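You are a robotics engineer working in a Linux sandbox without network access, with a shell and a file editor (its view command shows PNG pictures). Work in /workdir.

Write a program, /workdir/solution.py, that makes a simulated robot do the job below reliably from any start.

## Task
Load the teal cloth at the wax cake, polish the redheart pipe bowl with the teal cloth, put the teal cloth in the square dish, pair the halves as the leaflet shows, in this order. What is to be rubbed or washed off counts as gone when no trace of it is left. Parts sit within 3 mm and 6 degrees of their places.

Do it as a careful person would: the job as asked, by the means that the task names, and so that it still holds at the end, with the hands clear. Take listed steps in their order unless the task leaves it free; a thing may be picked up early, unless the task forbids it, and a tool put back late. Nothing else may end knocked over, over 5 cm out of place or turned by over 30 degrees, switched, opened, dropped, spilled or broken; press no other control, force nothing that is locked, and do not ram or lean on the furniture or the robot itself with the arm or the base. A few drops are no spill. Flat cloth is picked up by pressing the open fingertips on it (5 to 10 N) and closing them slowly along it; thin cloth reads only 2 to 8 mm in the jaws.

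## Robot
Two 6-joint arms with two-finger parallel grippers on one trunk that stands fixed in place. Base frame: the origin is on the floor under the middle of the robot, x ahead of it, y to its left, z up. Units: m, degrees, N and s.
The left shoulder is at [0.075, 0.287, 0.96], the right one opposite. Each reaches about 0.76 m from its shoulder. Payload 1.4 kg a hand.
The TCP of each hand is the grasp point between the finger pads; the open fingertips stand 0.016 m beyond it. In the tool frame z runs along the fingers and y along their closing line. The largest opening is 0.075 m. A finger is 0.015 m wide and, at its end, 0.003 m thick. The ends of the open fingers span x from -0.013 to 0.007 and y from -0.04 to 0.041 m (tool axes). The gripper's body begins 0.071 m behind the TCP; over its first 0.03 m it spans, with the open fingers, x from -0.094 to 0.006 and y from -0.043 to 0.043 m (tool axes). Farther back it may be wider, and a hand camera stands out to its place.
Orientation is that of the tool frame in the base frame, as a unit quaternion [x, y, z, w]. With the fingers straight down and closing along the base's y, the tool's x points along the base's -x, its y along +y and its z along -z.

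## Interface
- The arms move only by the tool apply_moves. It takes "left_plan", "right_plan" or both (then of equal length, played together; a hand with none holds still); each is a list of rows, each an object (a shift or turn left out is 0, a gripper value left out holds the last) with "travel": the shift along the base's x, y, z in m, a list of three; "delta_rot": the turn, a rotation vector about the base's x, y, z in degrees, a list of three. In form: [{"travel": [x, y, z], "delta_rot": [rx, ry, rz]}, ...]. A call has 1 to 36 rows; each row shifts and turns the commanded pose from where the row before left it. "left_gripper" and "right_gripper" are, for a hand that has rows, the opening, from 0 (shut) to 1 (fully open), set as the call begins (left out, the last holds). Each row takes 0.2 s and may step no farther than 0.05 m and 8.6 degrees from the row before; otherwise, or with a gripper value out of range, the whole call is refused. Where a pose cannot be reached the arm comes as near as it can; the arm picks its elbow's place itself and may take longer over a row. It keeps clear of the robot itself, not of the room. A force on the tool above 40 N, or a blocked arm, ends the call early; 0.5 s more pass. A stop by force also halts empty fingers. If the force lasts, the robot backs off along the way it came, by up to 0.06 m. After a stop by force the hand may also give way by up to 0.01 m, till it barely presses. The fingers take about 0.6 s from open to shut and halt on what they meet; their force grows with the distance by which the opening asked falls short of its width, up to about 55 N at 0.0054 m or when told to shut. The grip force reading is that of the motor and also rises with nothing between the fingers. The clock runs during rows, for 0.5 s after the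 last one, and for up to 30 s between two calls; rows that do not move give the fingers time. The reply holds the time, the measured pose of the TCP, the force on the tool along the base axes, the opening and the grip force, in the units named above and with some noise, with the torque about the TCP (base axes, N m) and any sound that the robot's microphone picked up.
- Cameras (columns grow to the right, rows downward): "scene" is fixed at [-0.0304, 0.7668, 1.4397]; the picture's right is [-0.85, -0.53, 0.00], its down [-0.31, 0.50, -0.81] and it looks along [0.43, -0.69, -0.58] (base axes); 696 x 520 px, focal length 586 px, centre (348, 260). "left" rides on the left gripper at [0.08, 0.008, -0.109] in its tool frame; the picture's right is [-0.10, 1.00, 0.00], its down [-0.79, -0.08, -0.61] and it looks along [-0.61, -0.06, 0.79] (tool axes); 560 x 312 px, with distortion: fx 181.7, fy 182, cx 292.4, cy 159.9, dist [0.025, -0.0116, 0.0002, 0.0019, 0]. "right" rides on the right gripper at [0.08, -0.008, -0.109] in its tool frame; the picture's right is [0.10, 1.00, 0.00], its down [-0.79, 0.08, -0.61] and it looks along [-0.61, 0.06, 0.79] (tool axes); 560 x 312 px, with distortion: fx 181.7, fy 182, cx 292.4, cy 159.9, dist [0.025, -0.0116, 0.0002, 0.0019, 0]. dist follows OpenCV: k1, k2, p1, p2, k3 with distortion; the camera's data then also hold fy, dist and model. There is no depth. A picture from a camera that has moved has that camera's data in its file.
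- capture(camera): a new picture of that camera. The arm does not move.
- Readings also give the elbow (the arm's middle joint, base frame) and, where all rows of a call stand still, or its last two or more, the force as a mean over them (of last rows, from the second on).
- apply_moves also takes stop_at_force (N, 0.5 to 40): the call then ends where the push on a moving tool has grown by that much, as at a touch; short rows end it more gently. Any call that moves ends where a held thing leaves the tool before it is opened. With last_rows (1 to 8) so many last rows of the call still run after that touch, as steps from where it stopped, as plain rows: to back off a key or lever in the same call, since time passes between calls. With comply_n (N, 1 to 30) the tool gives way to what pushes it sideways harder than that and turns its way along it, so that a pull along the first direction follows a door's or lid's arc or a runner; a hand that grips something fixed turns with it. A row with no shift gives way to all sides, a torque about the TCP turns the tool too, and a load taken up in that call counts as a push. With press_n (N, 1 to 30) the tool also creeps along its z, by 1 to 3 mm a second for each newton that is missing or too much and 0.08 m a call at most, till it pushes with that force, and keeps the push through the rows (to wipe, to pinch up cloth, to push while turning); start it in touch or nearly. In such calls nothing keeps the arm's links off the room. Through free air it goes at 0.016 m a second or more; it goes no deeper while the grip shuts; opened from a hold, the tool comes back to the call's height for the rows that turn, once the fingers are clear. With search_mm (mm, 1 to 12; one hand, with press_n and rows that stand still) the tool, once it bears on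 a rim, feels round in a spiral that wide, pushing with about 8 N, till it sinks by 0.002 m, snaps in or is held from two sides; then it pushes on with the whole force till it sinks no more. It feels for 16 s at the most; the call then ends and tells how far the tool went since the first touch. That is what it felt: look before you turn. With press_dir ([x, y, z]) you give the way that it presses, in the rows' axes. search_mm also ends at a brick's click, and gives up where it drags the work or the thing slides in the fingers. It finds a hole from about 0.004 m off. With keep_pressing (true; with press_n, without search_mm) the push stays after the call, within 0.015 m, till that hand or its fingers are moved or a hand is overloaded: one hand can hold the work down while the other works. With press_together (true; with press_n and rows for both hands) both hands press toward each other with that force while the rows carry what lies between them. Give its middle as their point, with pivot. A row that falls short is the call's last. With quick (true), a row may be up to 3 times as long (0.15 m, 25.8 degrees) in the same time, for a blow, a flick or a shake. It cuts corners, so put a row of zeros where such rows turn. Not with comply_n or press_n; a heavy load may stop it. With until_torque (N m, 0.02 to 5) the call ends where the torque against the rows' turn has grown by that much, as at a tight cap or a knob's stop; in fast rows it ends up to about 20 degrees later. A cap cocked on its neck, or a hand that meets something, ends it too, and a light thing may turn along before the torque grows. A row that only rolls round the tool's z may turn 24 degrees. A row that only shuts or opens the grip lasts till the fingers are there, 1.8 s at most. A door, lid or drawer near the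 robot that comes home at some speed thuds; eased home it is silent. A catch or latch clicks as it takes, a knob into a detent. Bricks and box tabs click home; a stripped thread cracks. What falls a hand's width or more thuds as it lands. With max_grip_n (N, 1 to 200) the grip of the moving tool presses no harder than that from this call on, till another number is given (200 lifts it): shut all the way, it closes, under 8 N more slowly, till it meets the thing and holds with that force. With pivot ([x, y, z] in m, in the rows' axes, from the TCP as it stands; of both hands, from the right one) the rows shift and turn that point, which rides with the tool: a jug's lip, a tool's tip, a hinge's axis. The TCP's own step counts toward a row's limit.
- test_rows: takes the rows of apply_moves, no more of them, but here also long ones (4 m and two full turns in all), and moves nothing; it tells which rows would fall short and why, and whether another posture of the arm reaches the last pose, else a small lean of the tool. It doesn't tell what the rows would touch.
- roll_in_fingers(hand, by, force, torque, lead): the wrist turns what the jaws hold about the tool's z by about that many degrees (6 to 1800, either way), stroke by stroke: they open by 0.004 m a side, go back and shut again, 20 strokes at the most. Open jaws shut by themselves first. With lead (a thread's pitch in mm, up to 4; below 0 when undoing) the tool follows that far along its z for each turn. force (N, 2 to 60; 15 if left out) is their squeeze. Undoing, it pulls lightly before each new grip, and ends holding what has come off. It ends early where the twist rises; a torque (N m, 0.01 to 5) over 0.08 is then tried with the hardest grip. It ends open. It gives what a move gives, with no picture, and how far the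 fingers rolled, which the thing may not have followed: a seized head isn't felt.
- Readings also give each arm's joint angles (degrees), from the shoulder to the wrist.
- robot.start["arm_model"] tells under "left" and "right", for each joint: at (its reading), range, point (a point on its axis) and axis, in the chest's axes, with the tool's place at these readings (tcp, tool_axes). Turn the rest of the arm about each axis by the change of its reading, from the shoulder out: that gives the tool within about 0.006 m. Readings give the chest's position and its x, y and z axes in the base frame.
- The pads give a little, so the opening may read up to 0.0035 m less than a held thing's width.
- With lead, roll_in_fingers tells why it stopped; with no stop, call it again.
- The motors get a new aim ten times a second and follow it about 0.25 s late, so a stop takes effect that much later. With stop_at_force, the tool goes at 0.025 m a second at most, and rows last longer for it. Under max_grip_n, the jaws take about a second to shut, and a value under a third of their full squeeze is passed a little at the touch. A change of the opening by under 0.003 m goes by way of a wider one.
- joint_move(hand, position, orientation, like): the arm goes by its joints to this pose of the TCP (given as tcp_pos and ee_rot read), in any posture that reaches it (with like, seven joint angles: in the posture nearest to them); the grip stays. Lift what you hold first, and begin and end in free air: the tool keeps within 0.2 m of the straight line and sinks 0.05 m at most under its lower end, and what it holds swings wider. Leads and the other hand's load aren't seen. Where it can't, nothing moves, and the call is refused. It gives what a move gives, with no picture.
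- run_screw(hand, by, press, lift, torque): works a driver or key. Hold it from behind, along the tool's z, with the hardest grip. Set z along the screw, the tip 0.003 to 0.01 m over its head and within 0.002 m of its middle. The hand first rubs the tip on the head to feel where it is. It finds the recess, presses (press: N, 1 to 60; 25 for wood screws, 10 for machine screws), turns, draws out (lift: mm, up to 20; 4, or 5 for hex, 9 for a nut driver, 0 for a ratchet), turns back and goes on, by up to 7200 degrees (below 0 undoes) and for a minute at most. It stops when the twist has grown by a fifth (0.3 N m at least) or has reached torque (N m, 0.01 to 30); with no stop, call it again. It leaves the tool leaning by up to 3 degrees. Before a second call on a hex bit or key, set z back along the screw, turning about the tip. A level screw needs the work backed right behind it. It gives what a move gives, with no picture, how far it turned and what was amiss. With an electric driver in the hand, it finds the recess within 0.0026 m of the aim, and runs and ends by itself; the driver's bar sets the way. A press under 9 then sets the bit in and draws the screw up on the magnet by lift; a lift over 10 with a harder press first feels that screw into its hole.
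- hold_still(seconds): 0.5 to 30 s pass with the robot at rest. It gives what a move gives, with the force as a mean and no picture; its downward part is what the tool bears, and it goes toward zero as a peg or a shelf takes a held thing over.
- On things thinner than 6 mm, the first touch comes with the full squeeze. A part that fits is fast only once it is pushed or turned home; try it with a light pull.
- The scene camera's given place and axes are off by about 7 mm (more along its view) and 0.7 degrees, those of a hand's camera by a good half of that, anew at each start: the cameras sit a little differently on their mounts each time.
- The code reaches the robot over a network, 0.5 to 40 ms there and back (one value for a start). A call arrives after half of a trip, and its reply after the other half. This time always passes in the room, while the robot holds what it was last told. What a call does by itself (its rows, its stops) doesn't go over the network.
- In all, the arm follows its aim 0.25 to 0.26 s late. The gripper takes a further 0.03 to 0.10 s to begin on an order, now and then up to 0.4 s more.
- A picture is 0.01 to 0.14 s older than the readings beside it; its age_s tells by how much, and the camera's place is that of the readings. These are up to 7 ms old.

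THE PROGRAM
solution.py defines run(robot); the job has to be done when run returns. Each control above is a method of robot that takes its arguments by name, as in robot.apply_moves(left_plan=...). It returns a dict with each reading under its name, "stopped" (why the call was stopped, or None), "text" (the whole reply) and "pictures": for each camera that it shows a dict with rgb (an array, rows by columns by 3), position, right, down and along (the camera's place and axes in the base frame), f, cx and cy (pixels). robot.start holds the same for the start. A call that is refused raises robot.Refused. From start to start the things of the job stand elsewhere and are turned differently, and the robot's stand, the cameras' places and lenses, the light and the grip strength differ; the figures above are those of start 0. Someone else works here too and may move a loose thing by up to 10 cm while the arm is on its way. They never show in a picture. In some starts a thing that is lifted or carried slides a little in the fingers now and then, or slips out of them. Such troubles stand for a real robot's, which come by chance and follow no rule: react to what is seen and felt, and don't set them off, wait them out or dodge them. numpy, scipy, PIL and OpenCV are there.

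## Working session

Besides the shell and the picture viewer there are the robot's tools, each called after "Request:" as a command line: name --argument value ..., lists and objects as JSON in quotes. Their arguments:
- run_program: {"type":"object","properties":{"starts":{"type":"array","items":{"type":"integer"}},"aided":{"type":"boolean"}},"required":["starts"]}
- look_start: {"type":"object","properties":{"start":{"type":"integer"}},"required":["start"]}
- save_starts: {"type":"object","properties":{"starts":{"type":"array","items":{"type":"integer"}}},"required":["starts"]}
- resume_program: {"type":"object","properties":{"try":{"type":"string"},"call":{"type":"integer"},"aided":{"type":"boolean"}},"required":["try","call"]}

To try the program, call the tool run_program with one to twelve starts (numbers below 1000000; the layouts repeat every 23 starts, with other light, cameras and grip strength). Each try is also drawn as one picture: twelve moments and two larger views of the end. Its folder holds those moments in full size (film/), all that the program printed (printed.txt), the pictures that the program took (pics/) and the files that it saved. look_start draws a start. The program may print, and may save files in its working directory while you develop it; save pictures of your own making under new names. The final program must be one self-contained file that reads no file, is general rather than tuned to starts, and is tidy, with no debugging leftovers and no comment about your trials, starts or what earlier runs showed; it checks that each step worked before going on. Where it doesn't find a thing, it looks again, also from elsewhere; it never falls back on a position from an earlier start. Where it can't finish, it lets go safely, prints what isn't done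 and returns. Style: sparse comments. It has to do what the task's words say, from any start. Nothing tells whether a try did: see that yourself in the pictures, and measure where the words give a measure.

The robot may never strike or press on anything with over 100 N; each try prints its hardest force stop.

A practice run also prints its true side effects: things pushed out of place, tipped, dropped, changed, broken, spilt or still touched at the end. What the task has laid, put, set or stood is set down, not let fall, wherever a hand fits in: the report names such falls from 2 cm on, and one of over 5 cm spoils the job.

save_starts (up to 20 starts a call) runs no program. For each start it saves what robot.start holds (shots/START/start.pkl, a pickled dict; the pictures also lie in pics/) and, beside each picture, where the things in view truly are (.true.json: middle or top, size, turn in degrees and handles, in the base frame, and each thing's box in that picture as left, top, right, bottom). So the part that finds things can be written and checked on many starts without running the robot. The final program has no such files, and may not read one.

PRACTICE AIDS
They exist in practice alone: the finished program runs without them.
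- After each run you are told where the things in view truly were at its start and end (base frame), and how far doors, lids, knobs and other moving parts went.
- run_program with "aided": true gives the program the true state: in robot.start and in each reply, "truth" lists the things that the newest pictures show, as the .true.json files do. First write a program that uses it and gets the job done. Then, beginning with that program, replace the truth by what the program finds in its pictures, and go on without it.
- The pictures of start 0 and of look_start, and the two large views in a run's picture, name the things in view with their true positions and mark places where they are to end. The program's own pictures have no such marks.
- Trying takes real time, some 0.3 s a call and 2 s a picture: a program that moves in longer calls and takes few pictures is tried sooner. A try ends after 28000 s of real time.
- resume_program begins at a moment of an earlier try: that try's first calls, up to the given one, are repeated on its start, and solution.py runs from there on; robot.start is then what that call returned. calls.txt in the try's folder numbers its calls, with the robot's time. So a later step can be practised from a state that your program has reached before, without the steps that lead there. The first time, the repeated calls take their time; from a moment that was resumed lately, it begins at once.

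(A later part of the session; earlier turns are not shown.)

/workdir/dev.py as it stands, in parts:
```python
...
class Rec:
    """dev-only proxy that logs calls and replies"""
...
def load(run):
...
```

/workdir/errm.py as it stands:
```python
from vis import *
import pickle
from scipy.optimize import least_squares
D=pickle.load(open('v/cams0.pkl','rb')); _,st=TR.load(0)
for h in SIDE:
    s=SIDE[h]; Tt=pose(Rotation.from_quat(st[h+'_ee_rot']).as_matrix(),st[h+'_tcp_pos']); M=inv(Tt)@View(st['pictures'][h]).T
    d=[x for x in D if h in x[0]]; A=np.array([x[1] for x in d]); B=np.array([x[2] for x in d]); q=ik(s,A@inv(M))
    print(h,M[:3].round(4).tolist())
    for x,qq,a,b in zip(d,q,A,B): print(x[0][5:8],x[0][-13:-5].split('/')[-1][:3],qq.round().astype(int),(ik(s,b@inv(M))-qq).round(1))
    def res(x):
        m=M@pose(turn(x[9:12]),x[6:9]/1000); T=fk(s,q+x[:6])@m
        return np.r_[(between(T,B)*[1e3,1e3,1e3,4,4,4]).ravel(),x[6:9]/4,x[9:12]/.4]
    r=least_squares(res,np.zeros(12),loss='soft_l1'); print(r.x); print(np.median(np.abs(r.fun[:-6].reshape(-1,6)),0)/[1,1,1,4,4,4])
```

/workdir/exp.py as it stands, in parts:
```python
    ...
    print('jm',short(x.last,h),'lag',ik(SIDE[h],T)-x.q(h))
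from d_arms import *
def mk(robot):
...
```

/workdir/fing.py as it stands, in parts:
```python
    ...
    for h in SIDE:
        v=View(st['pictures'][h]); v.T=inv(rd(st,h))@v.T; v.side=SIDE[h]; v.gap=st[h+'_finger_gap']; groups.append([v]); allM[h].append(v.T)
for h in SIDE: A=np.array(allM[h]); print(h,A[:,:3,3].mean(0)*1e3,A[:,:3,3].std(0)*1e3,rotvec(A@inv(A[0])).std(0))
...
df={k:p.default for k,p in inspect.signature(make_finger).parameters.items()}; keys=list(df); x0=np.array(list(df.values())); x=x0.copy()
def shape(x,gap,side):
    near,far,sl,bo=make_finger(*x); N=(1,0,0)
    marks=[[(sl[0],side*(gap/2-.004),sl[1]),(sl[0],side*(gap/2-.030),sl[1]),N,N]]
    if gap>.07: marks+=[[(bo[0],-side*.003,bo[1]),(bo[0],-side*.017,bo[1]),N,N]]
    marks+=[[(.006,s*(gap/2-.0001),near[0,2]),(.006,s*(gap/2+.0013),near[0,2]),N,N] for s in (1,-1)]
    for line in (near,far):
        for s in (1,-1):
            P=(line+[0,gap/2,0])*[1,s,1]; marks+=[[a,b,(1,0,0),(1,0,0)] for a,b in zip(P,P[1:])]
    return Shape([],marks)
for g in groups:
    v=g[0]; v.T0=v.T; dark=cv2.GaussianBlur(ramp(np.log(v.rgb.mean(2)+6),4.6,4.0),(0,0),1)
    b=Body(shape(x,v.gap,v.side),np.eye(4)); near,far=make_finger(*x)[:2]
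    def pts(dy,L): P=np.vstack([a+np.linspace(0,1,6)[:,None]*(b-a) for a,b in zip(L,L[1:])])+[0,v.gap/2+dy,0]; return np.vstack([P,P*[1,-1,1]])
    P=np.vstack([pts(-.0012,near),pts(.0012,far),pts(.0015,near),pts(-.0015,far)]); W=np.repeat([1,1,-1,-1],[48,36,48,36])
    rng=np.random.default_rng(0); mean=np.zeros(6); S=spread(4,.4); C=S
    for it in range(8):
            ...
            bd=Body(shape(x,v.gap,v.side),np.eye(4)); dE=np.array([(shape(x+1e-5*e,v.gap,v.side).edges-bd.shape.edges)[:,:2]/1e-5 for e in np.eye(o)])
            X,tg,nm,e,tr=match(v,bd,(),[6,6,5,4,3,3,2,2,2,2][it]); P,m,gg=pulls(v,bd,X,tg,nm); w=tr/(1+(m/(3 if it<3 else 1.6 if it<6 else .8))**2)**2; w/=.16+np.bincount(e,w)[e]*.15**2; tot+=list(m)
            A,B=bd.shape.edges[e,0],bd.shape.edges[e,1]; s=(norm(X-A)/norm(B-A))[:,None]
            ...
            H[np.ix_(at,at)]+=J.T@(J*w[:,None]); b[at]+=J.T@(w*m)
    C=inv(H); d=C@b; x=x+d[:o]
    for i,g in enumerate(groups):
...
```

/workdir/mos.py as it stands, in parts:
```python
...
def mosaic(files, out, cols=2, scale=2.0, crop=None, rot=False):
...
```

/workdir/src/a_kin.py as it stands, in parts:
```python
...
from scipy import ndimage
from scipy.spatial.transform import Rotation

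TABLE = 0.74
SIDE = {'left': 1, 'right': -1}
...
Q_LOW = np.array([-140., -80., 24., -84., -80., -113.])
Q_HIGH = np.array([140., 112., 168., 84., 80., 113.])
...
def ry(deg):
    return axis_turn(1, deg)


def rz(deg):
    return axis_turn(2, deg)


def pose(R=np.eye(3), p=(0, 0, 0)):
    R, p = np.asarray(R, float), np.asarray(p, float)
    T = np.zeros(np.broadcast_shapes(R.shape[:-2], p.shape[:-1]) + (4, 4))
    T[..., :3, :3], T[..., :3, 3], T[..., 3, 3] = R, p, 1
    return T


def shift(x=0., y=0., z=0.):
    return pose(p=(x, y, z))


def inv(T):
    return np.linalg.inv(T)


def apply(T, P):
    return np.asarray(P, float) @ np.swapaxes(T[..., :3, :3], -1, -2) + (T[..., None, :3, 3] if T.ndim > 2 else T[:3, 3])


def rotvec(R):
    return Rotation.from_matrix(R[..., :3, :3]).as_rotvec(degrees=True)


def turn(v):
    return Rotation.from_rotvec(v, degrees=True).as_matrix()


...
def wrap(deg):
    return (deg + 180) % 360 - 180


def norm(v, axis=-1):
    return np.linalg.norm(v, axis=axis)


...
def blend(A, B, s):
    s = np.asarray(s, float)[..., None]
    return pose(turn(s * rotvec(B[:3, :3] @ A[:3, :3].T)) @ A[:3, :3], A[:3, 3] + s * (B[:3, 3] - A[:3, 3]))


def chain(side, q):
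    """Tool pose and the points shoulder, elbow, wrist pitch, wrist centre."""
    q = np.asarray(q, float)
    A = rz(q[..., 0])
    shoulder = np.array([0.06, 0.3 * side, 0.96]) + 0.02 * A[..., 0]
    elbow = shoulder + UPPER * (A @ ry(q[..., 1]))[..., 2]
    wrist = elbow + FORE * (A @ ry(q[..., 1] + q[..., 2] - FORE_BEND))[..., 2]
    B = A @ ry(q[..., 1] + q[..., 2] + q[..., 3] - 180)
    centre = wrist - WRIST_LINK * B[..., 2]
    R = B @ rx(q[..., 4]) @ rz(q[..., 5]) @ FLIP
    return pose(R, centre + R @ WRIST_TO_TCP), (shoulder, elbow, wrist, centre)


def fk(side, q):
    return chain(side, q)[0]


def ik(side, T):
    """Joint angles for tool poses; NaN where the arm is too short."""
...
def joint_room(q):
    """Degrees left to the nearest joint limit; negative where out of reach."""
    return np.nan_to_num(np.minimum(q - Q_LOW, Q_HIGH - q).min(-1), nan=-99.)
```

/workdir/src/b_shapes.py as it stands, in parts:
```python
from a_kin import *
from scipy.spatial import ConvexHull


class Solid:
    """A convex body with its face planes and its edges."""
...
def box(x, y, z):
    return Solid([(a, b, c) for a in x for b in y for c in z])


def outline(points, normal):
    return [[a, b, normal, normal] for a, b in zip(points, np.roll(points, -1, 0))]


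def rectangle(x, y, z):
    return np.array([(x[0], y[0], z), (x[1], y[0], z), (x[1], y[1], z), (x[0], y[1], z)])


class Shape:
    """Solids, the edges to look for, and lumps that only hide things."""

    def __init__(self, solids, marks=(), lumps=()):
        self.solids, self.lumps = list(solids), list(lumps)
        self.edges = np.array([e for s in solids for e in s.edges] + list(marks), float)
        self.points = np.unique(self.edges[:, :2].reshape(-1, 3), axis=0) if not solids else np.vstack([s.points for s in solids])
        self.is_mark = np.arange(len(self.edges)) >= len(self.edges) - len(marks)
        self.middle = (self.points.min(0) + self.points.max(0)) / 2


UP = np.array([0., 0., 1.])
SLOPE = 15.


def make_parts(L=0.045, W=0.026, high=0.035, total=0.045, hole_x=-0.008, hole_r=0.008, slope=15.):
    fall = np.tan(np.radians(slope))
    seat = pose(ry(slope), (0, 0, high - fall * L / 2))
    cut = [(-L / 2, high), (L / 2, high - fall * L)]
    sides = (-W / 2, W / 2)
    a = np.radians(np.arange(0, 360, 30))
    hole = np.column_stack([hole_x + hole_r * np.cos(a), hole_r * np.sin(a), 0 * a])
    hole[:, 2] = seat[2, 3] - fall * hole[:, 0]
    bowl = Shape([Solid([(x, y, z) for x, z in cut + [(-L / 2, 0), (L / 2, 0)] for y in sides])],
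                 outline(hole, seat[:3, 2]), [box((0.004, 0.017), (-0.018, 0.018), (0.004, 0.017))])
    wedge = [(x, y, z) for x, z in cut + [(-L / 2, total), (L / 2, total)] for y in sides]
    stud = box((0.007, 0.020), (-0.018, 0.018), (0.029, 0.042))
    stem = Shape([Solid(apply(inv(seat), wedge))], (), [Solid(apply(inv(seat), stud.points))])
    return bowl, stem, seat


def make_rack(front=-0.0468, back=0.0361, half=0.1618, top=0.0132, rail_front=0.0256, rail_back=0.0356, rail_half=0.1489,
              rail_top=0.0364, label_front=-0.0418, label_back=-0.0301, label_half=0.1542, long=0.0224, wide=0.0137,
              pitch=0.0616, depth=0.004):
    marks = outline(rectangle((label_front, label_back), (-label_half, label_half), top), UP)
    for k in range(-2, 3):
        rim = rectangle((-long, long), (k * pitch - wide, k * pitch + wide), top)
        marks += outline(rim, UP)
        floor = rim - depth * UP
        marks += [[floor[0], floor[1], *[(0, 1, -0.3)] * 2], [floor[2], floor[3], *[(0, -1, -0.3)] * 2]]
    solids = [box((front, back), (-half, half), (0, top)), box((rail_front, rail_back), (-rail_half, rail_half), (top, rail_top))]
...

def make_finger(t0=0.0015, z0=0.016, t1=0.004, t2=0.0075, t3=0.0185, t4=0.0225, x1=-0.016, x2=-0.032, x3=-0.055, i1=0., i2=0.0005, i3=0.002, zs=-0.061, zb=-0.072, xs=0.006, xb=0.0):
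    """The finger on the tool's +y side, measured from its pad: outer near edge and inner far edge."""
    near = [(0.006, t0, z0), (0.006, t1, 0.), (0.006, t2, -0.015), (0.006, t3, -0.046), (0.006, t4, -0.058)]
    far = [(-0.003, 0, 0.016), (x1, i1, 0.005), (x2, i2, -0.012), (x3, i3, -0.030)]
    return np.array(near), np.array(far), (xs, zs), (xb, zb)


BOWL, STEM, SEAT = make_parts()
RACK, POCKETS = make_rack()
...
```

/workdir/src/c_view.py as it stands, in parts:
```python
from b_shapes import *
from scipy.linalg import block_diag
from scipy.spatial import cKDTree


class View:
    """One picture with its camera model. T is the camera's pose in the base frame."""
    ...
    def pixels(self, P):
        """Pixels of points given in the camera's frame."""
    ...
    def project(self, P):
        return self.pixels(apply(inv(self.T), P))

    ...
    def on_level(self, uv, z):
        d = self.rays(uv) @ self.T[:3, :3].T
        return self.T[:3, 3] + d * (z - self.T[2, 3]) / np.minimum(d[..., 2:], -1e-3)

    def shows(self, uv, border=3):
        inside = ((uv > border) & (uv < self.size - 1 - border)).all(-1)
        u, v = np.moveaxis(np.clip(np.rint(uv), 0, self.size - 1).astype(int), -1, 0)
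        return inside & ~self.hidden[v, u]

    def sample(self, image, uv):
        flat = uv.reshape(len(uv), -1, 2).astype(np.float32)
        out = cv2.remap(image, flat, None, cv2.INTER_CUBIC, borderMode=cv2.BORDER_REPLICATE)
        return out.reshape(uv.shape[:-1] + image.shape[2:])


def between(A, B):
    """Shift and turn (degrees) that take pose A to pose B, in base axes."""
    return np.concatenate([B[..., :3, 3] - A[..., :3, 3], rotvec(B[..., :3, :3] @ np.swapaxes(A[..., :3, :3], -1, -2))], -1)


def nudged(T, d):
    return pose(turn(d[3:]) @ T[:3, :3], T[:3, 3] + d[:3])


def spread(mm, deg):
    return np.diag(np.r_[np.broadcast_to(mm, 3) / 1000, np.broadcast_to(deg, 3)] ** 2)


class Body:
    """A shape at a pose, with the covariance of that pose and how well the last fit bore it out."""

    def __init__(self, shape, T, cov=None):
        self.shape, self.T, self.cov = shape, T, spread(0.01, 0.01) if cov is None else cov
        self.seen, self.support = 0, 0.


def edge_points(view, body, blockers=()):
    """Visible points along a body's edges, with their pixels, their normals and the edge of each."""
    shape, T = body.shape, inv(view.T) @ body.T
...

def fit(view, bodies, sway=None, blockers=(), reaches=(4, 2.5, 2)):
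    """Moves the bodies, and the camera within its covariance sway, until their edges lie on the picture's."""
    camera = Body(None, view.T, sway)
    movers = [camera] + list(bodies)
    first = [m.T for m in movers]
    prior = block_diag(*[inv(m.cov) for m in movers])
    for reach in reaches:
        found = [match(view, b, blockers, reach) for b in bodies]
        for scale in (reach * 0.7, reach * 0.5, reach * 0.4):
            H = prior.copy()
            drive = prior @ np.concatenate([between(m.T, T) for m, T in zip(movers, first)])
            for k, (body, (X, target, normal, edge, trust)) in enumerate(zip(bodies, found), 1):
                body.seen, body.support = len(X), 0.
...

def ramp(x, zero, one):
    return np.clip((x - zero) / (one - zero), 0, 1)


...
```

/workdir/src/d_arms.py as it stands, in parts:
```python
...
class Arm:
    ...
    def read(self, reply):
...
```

View /workdir/v/a.jpg

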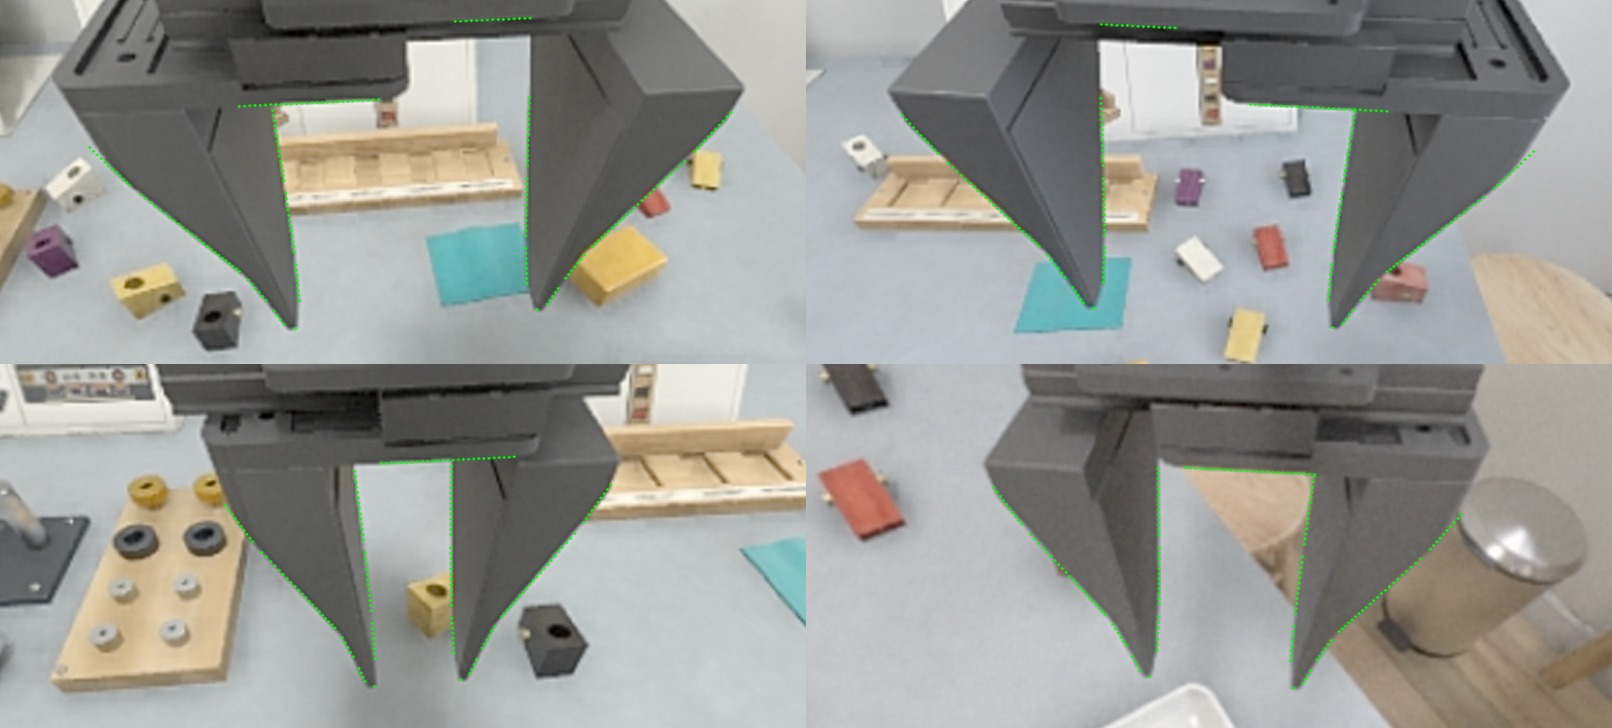

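```bash
cd /workdir && sed -i 's/zs=-0.061, zb=-0.072, xs=0.006, xb=0.0)/zs=-0.0647, zb=-0.0745, xs=0.0085, xb=0.0078)/; s/t0=0.0015, z0=0.016, t1=0.004, t2=0.0075, t3=0.0185, t4=0.0225, x1=-0.016, x2=-0.032, x3=-0.055/t0=0.0028, z0=0.0157, t1=0.0052, t2=0.0088, t3=0.022, x1=-0.016, x2=-0.031, x3=-0.048/; s/, (0.006, t4, -0.058)\]/]/' src/b_shapes.py && sed -i 's/W=np.repeat(\[1,1,-1,-1\],\[48,36,48,36\])/W=np.repeat([1,1,-1,-1],36)/; s/side\*(gap\/2-.004),sl\[1\])/side*(gap\/2-.019),sl[1])/; s/if gap>.07: marks+=/if gap>.07: marks+=/; s/-side\*.003,bo/-side*.002,bo/;s/-side\*.017,bo/-side*.013,bo/; s/gap\/2-.030/gap\/2-.034/' fing.py && sed -i 's/^    C=inv(H); d=C@b; x=x+d\[:o\]/    for a in range(3):\n        c=o+a+6*np.arange(46); H[np.ix_(c,c)]+=1e7; b[c]+=1e7*sum(between(g[0].T,g[0].T0)[a] for g in groups[:46])\n&/' fing.py && python3 fing.py | tail -4
```

```text
0.1348091959824414 {'t0': '2.69+-0.05', 'z0': '14.45+-0.17', 't1': '4.86+-0.06', 't2': '8.37+-0.07', 't3': '21.75+-0.07', 'x1': '-15.40+-0.35', 'x2': '-29.86+-0.34', 'x3': '-46.07+-0.45', 'i1': '0.02+-0.07', 'i2': '0.82+-0.07', 'i3': '1.97+-0.10', 'zs': '-70.54+-0.41', 'zb': '-79.87+-0.30', 'xs': '12.71+-0.71', 'xb': '12.52+-0.68'}
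[ 0.46 -0.09 -0.54 -0.1  -0.12 -0.06] [3.38 2.29 4.01 0.23 0.31 0.18] [[ 2.05  0.75 -3.76 -0.08 -0.41 -0.3 ]
 [ 5.62 -1.73 -2.97  0.12 -0.21 -0.35]] [[ 2.28 -0.18 -3.74 -0.26 -0.51 -0.6 ]
 [ 5.6  -2.07 -2.93  0.07 -0.22 -0.48]]
```

View /workdir/v/a.jpg

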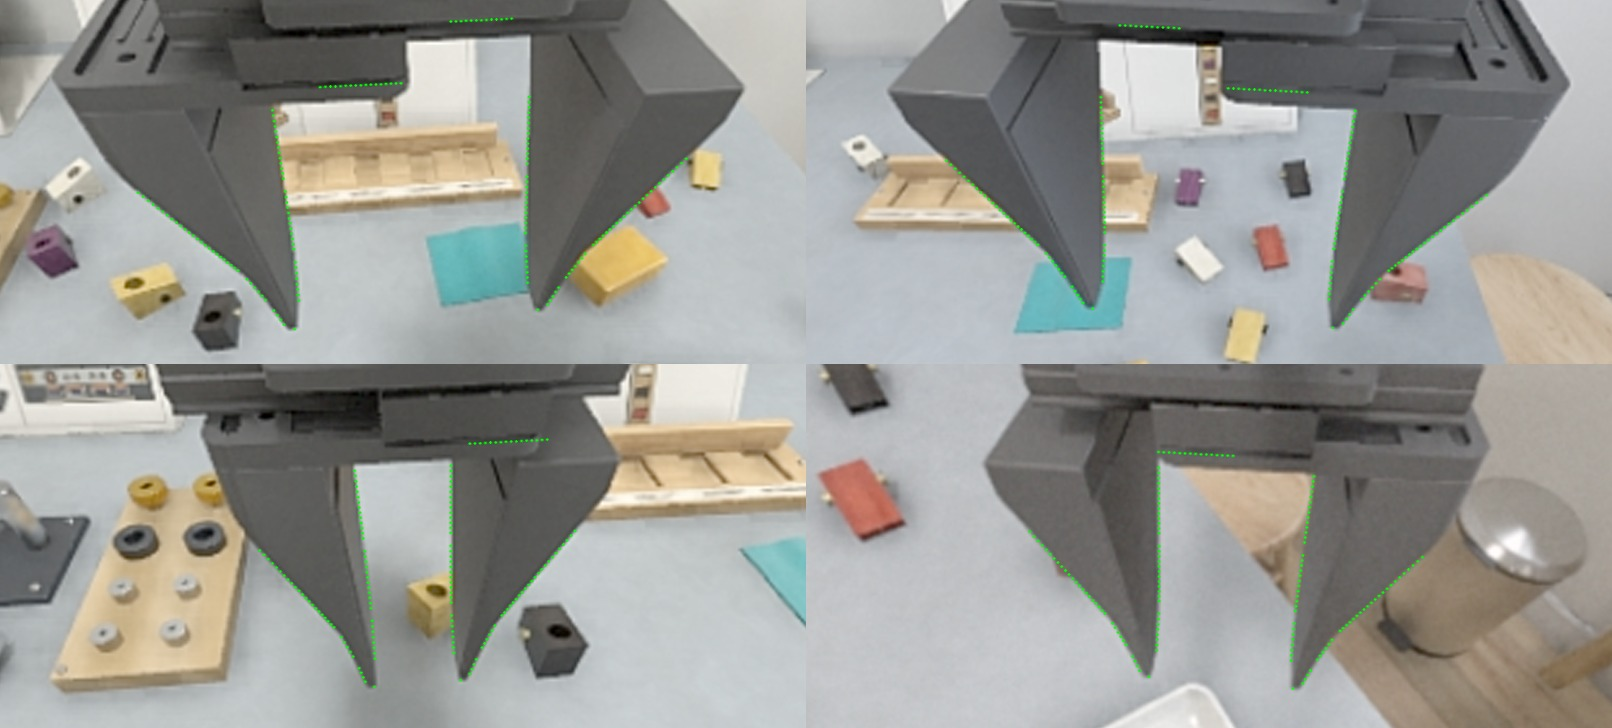

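```bash
cd /workdir && python3 - <<'E'
s=open('src/b_shapes.py').read()
i=s.index("def make_finger"); j=s.index("BOWL, STEM, SEAT =")
s=s[:i]+'''def hand_outline(gap, side, t0=0.0027, z0=0.0155, t1=0.005, t2=0.0085, t3=0.022, x1=-0.0155, x2=-0.03, x3=-0.046, i2=0.0008, i3=0.002, zs=-0.0615, zb=-0.0715):
    """The gripper's outline as its own camera sees it: the ends of each edge and the way out."""
    near = [(0.006, t0, z0), (0.006, t1, 0.), (0.006, t2, -0.015), (0.006, t3, -0.046)]
    far = [(-0.003, 0, 0.016), (x1, 0, 0.005), (x2, i2, -0.012), (x3, i3, -0.030)]
    edges = [(a, b, (0, 1, 0)) for a, b in zip(near, near[1:])] + [(a, b, (0, -1, 0)) for a, b in zip(far, far[1:])]
    edges.append(((0.006, 0, z0), (0.006, 0.0018, z0), (0.6, 0, 0.8)))
    edges = np.array(edges) + np.array([1, 1, 0])[:, None] * (0, gap / 2, 0)
    across = [((0.006, gap / 2 - 0.019, zs), (0.006, gap / 2 - 0.033, zs), (0.6, 0, 0.8)),
              ((0.006, -0.002, zb), (0.006, -0.012, zb), (0.6, 0, 0.8))]
    return np.concatenate([edges, edges * (1, -1, 1), np.array(across[:1 + (gap > 0.07)]) * (1, side, 1)])


'''+s[j:]
open('src/b_shapes.py','w').write(s)
s=open('fing.py').read()
i=s.index("df={k:"); j=s.index("for g in groups:\n    v=g[0]")
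s=s[:i]+'''df={k:p.default for k,p in list(inspect.signature(hand_outline).parameters.items())[2:]}; keys=list(df); x0=np.array(list(df.values())); x=x0.copy()
def shape(x,gap,side): return Shape([],[[a,b,(1,0,0),(1,0,0)] for a,b,_ in hand_outline(gap,side,*x)])
'''+s[j:]
i=s.index("    b=Body(shape(x,v.gap,v.side),np.eye(4)); near"); j=s.index("    rng=np.random")
s=s[:i]+'''    O=hand_outline(v.gap,v.side); on=np.vstack([O[:,0]+u*(O[:,1]-O[:,0]) for u in (.1,.3,.5,.7,.9)]); out=np.tile(O[:,2],(5,1))*.0012
    P=np.vstack([on-out,on+out]); W=np.repeat([1,-1],len(on))
'''+s[j:]
s=s.replace("[6,6,5,4,3,3,2,2,2,2]","[4,4,3,3,3,3,2,2,2,2]")
open('fing.py','w').write(s)
E
python3 fing.py | tail -4
```

```text
0.12493623419957481 {'t0': '2.65+-0.05', 'z0': '14.70+-0.16', 't1': '4.88+-0.06', 't2': '8.41+-0.07', 't3': '21.83+-0.07', 'x1': '-15.47+-0.10', 'x2': '-29.75+-0.34', 'x3': '-46.06+-0.45', 'i2': '0.79+-0.07', 'i3': '1.95+-0.09', 'zs': '-63.17+-0.06', 'zb': '-73.37+-0.05'}
[ 0.47 -0.09 -0.49 -0.11 -0.12 -0.05] [3.34 2.32 4.08 0.22 0.28 0.17] [[ 2.04  0.84 -3.38 -0.08 -0.44 -0.25]
 [ 5.74 -1.78 -2.35  0.06 -0.32 -0.34]] [[ 2.29 -0.17 -3.36 -0.27 -0.56 -0.59]
 [ 5.75 -2.06 -2.29  0.03 -0.37 -0.45]]
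```

View /workdir/v/a.jpg

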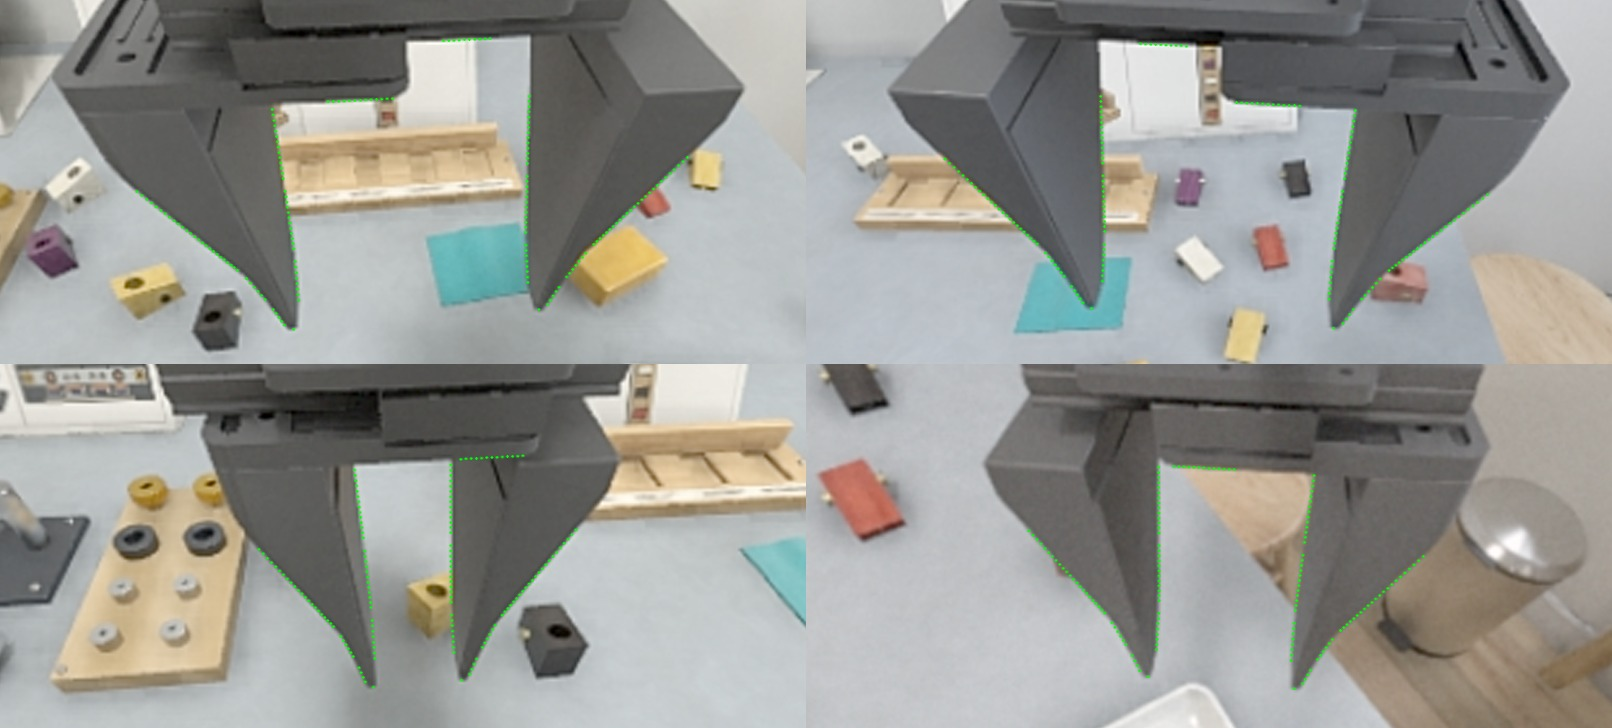

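```bash
cd /workdir
python3 - <<'E'
from vis import *
_,st=TR.load(0); print(st['arm_model']['left']['range'])
from collections import Counter
print(Counter(tuple(TR.load(s)[0]['teal cloth']['centre'][:2]) for s in range(23)))
t=np.arange(0,60,.5)
for x in (.584,.634):
  for name,tip in (('bowl',(-.010,.011+.012)),('stem',(-.003,.011+.029+.004))):
    out=[]
    for y in (0,.03,.06,.1,.15,.2,.28):
        T=pose(aim(0,t),(x+tip[0],y,.74+tip[1]))@shift(-.006,0,-.016); ok=joint_room(ik(1,T))>0; out.append(t[ok].min())
    print(x,name,out)
E
```

```text
[[-148.0, 173.0], [-88.0, 118.0], [0.0, 0.0], [2.0, 175.0], [-88.0, 88.0], [2.0, 178.0], [-118.0, 118.0]]
Counter({(0.455, -0.098): 6, (0.455, -0.048): 5, (0.455, 0.002): 4, (0.505, -0.048): 2, (0.505, -0.098): 2, (0.505, -0.148): 2, (0.505, 0.052): 1, (0.455, -0.148): 1})
0.584 bowl [np.float64(28.0), np.float64(23.5), np.float64(20.0), np.float64(16.5), np.float64(12.5), np.float64(10.0), np.float64(8.0)]
0.584 stem [np.float64(30.0), np.float64(26.0), np.float64(22.5), np.float64(18.5), np.float64(14.5), np.float64(12.0), np.float64(10.0)]
0.634 bowl [np.float64(38.5), np.float64(34.5), np.float64(31.0), np.float64(27.0), np.float64(23.5), np.float64(20.5), np.float64(19.0)]
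0.634 stem [np.float64(41.0), np.float64(36.5), np.float64(33.0), np.float64(29.5), np.float64(25.5), np.float64(23.0), np.float64(21.0)]
```

```bash
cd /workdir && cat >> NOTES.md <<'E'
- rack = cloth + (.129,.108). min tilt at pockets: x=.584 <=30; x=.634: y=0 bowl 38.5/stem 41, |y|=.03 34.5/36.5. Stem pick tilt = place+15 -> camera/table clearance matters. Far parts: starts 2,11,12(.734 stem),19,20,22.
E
mkdir -p old && cp src/*.py bundle.py fing.py errm.py old/ && rm -f t[1-9].py && python3 - <<'E'
s=open('src/a_kin.py').read()
s=s.replace('''def chain(side, q):''','''def between(A, B):
    """Shift and turn (degrees) that take pose A to pose B, in base axes."""
    turned = B[..., :3, :3] @ np.swapaxes(A[..., :3, :3], -1, -2)
    return np.concatenate([B[..., :3, 3] - A[..., :3, 3], rotvec(turned)], -1)


def nudged(T, d):
    return pose(turn(d[..., 3:]) @ T[..., :3, :3], T[..., :3, 3] + d[..., :3])


def spread(mm, deg):
    return np.diag(np.r_[np.broadcast_to(mm, 3) / 1000, np.broadcast_to(deg, 3)] ** 2)


def on_table(x, y, yaw=0.):
    return pose(rz(yaw), np.stack(np.broadcast_arrays(x, y, TABLE), -1))


def ramp(x, zero, one):
    return np.clip((x - zero) / (one - zero), 0, 1)


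def chain(side, q):''')
s=s.replace("from scipy.spatial.transform import Rotation","from scipy.linalg import block_diag\nfrom scipy.spatial import ConvexHull, cKDTree\nfrom scipy.spatial.transform import Rotation")
open('src/a_kin.py','w').write(s)

s=open('src/b_shapes.py').read().replace("from scipy.spatial import ConvexHull\n","")
i=s.index("class Shape:")
s=s[:i]+'''class Shape:
    """Solids, further edges to look for, and lumps that only hide things or get in the way."""

    def __init__(self, solids, marks=(), lumps=()):
        self.solids, self.lumps = list(solids), list(lumps)
        self.edges = np.array([e for s in solids for e in s.edges] + list(marks), float)
        self.is_mark = np.arange(len(self.edges)) >= len(self.edges) - len(marks)
        self.points = np.vstack([s.points for s in solids] or self.edges[:, 0])
        self.middle = self.points.mean(0)
        mix = np.random.default_rng(0).dirichlet(np.full(len(self.points), 0.3), 40)
        self.probes = self.middle + 0.85 * (np.vstack([self.points, mix @ self.points]) - self.middle)


UP = np.array([0., 0., 1.])
LENGTH, WIDTH, SLOPE = 0.0447, 0.0258, 15.3
SEAT = pose(ry(SLOPE), (0, 0, 0.0286))
STUD = {'bowl': np.array([0.010, 0., 0.010]), 'stem': np.array([0.0115, 0., 0.0085])}
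STUD_RADIUS = 0.0062


def ring(radius, count):
    return radius * rz(np.arange(count) * 360 / count)[..., 0]


def half_block(kind):
    """Bowl and stem are a block cut on a slope. Each rests on its z = 0, with its studs toward +x."""
    level = 0. if kind == 'bowl' else 0.0434
    corners = [(x * LENGTH / 2, y * WIDTH / 2, z) for x in (-1, 1) for y in (-1, 1)
               for z in (level, SEAT[2, 3] - x * LENGTH / 2 * np.tan(np.radians(SLOPE)))]
    disc = STUD[kind] + ring(STUD_RADIUS, 8)[:, [0, 2, 1]]
    studs = [Solid(np.vstack([disc + (0, y * 0.0131, 0), disc + (0, y * 0.0172, 0)])) for y in (-1, 1)]
    if kind == 'stem':
        return Shape([Solid(apply(inv(SEAT), corners))], (), studs)
    hole = apply(SEAT, ring(0.0077, 12) * (1.037, 1, 1) + (-0.0078, 0, 0))
    return Shape([Solid(corners)], outline(hole, SEAT[:3, 2]), studs)


RACK_TOP, POCKET_DEPTH = 0.015, 0.004
WOODS = {'boxwood': 'wood', 'purpleheart': 'purple', 'holly': 'pale', 'ebony': 'dark', 'redheart': 'red'}
POCKETS = {wood: shift(0, (2 - k) * 0.0619, RACK_TOP - POCKET_DEPTH) for k, wood in enumerate(WOODS)}


def rack_shape():
    marks = outline(rectangle((-0.0437, -0.03), (-0.1553, 0.1553), RACK_TOP), UP)
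    for T in POCKETS.values():
        rim = outline(apply(T, rectangle((-0.0235, 0.0235), (-0.01375, 0.01375), POCKET_DEPTH)), UP)
        marks += [rim[0], rim[2], rim[3]]
    shape = Shape([box((-0.0477, 0.0364), (-0.1649, 0.1649), (0, RACK_TOP)),
                   box((0.0239, 0.0365), (-0.1495, 0.1495), (RACK_TOP, 0.0397))], marks)
    along = np.linspace(-1, 1, 21)
    shape.probes = np.array([(x, y * 0.147, z) for y in along for x, z in
                             ((-0.0477, 0.005), (-0.022, 0.015), (0., 0.015), (0.024, 0.022), (0.024, 0.036))])
    shape.around = np.array([(x, y * 0.15, z) for y in along for x, z in ((-0.057, 0), (-0.037, 0.015), (0.036, 0.048))]
                            + [(x, y, 0.005) for x in np.linspace(-0.045, 0.02, 6) for y in (-0.19, -0.176, 0.176, 0.19)])
    return shape


def dish_shape():
    x, y, c = 0.0625, 0.0525, 0.014
    rim = [[np.array(a) * (s, s, 1), np.array(b) * (s, s, 1), UP, UP] for s in (1, -1)
           for a, b in (((c - x, y, 0.016), (x - c, y, 0.016)), ((x, c - y, 0.016), (x, y - c, 0.016)))]
    return Shape([], rim, [box((-x, x), (-y, y), (0, 0.016))])


SHAPES = {'bowl': half_block('bowl'), 'stem': half_block('stem'), 'rack': rack_shape(), 'dish': dish_shape(),
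          'wax': Shape([box((-0.0245, 0.0245), (-0.037, 0.037), (0, 0.0295))])}

FINGER_NEAR = np.array([(0.006, 0.00265, 0.0147), (0.006, 0.0049, 0.), (0.006, 0.0084, -0.015), (0.006, 0.0218, -0.046)])
FINGER_FAR = np.array([(-0.003, 0, 0.016), (-0.0155, 0, 0.005), (-0.0298, 0.0008, -0.012), (-0.046, 0.002, -0.03)])
TIP = np.array([0.0015, 0., 0.016])


def hand_outline(gap, side):
    """The open gripper's outline in its own camera: the ends of each edge and the way out of it."""
    ahead = (0.6, 0, 0.8)
    edges = [(a, b, (0, 1, 0)) for a, b in zip(FINGER_NEAR, FINGER_NEAR[1:])]
    edges += [(a, b, (0, -1, 0)) for a, b in zip(FINGER_FAR, FINGER_FAR[1:])]
    edges += [((0.006, 0, 0.0147), (0.006, 0.0018, 0.0147), ahead)]
    edges = np.array(edges) + np.array([1, 1, 0])[:, None] * (0, gap / 2, 0)
    across = [((0.006, gap / 2 - 0.019, -0.0632), (0.006, gap / 2 - 0.033, -0.0632), ahead),
              ((0.006, -0.002, -0.0734), (0.006, -0.012, -0.0734), ahead)]
    return np.concatenate([edges, edges * (1, -1, 1), np.array(across) * (1, side, 1)])


def hand_pieces(gap):
    """Corners of convex pieces that together cover the gripper."""
    root = [(x, y, z) for x, z in ((0.007, -0.056), (0.007, -0.076), (-0.09, -0.076)) for y in (0.002, 0.0265)]
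    pad = FINGER_NEAR * (1, 0, 1)
    finger = [np.vstack([FINGER_NEAR[:3], pad[:3], FINGER_FAR[:3]]), np.vstack([FINGER_NEAR[2:], pad[2:], FINGER_FAR[2:], root])]
    pieces = [(piece + (0, gap / 2, 0)) * (1, s, 1) for piece in finger for s in (1, -1)]
    return pieces + [np.array([(x, y, z) for x in (-0.094, 0.007) for y in (-0.056, 0.056) for z in (-0.0625, -0.1, -0.14)])]


def hand_balls(gap, side):
    """Balls (x, y, z, radius) that stand for the hand in clearance checks; the camera comes last."""
    finger = np.array([(4, 14, 2), (-2, 14, 2), (3, 4, 3), (-12, 4, 3), (1, -12, 5), (-12, -12, 5), (-25, -12, 5),
                       (-2, -32, 8), (-21, -32, 8), (-40, -32, 8), (-6, -55, 13), (-30, -55, 13), (-55, -55, 13), (-80, -62, 13)]) / 1000
    balls = [(x, s * (gap / 2 + r), z, r) for x, z, r in finger for s in (1, -1)]
    balls += [(x, y, -0.092, 0.025) for x in (-0.018, -0.07) for y in (-0.028, 0.028)]
    balls += [(-0.044, 0, -0.14, 0.04), (0.015, 0, -0.125, 0.012), (0.048, 0, -0.117, 0.012), (0.08, side * 0.008, -0.109, 0.018)]
    return np.array(balls)
'''
open('src/b_shapes.py','w').write(s)

s=open('src/c_view.py').read().replace("from scipy.linalg import block_diag\nfrom scipy.spatial import cKDTree\n","")
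i=s.index("def between(A, B)"); j=s.index("class Body:")
s=s[:i].rstrip()+'''

    def depth(self, P):
        return (P - self.T[:3, 3]) @ self.T[:3, 2]

    def cover(self, pieces, grow=0):
        """The pixels that convex pieces, given by their corners, cover."""
        mask = np.zeros(self.hidden.shape, np.uint8)
        for P in pieces:
            if self.depth(P).max() > 0.02:
                hull = cv2.convexHull(np.rint(self.project(P) * 16).astype(np.int32))
                cv2.fillConvexPoly(mask, hull, 1, cv2.LINE_8, 4)
        return cv2.dilate(mask, cv2.getStructuringElement(cv2.MORPH_ELLIPSE, (2 * grow + 1,) * 2)) > 0

    def read_colours(self):
        """How much each pixel looks like each material, judged against the table's own colour."""
        log = np.log(cv2.GaussianBlur(self.rgb, (0, 0), 0.6) + 6)
        tint = np.dstack([log[..., 0] - log[..., 1], log[..., 2] - log[..., 1], log.mean(2)])
        uv = np.stack(np.meshgrid(np.arange(2, self.size[0], 5), np.arange(2, self.size[1], 5)), -1).reshape(-1, 2)
        x, y, _ = self.on_level(uv, TABLE).T
        samples = tint[uv[:, 1], uv[:, 0]]
        plain = self.shows(uv) & (norm(samples[:, :2]) < 0.3) & (samples[:, 2] > 4.1)
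        near = plain & (x > 0.22) & (x < 0.7) & (y > -0.35) & (y < 0.5)
        samples = samples[near if near.sum() > 200 else plain if plain.any() else slice(None)]
        blueness = samples[:, 1] - samples[:, 0]
        self.tint = tint - np.median(samples[blueness >= np.median(blueness)], 0).astype(np.float32)
        a, b, light = np.moveaxis(self.tint, -1, 0)
        hue, vivid = np.degrees(np.arctan2(b, a)), np.hypot(a, b)

        def hued(middle, width, least):
            return ramp(np.abs(wrap(hue - middle)), width + 8, width) * ramp(vivid, 0.55 * least, least)

        self.maps = {
            'table': ramp(vivid, 0.13, 0.07) * ramp(light, -1.1, -0.8),
            'wood': hued(-64, 14, 0.4),
            'pale': ramp(vivid, 0.36, 0.26) * ramp(0.55 * a - 0.83 * b, 0.05, 0.11) * ramp(light, -0.85, -0.6),
            'dark': ramp(light, -0.75, -1.15) * ramp(vivid, 0.45, 0.3),
            'purple': hued(34, 22, 0.33),
            'red': hued(-18, 16, 0.36),
            'teal': hued(180, 30, 0.4)}


'''+s[j:s.index("def ramp(x, zero")].rstrip()+'''


def home_in(view, probes, cov, seed=0):
    """Moves the camera, within its covariance, until points with weights lie on the images given with them."""
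    rng = np.random.default_rng(seed)
    images = [np.where(view.hidden, 0.4, image).astype(np.float32) for image, _, _ in probes]
    P, weight = np.vstack([p[1] for p in probes]), np.concatenate([p[2] for p in probes])
    layer = np.concatenate([np.full(len(p[1]), k) for k, p in enumerate(probes)])
    mean, scatter, stiffness = np.zeros(6), cov, inv(cov)
    for step, blur in enumerate((4, 3, 2.5, 2, 1.5, 1.5, 1, 1, 1, 1)):
        stack = np.pad([cv2.GaussianBlur(i, (0, 0), blur) for i in images], ((0, 0), (1, 1), (1, 1)), constant_values=0.4)
        d = rng.multivariate_normal(mean, scatter, 1500 if step < 2 else 400)
        uv = np.clip(np.rint(view.pixels(apply(inv(nudged(view.T, d)), P))) + 1, 0, view.size + 1).astype(int)
        score = stack[layer, uv[..., 1], uv[..., 0]] @ weight / np.abs(weight).sum() - 0.0015 * (d @ stiffness * d).sum(1)
        best = d[np.argsort(-score)[:35]]
        mean, scatter = best.mean(0), 1.3 * np.cov(best.T) + 0.15 * scatter
    view.T = nudged(view.T, mean)
'''
s=s.replace('''    def __init__(self, shape, T, cov=None):
        self.shape, self.T, self.cov = shape, T, spread(0.01, 0.01) if cov is None else cov
        self.seen, self.support = 0, 0.
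''','''    def __init__(self, shape, T, cov=None, material=None):
        self.shape, self.T, self.material = shape, T, material
        self.cov = spread(0.01, 0.01) if cov is None else cov
        self.seen, self.support = 0, 0.

    def moved(self, T=None, cov=None):
        return Body(self.shape, self.T if T is None else T, self.cov if cov is None else cov, self.material)

    @property
    def middle(self):
        return apply(self.T, self.shape.middle)

    def pieces(self):
        return [apply(self.T, s.points) for s in self.shape.solids + self.shape.lumps]
''')
open('src/c_view.py','w').write(s)
E
cat > src/d_arms.py <<'E'
from c_view import *

# How far a joint's command leads its reading while it moves down and up.
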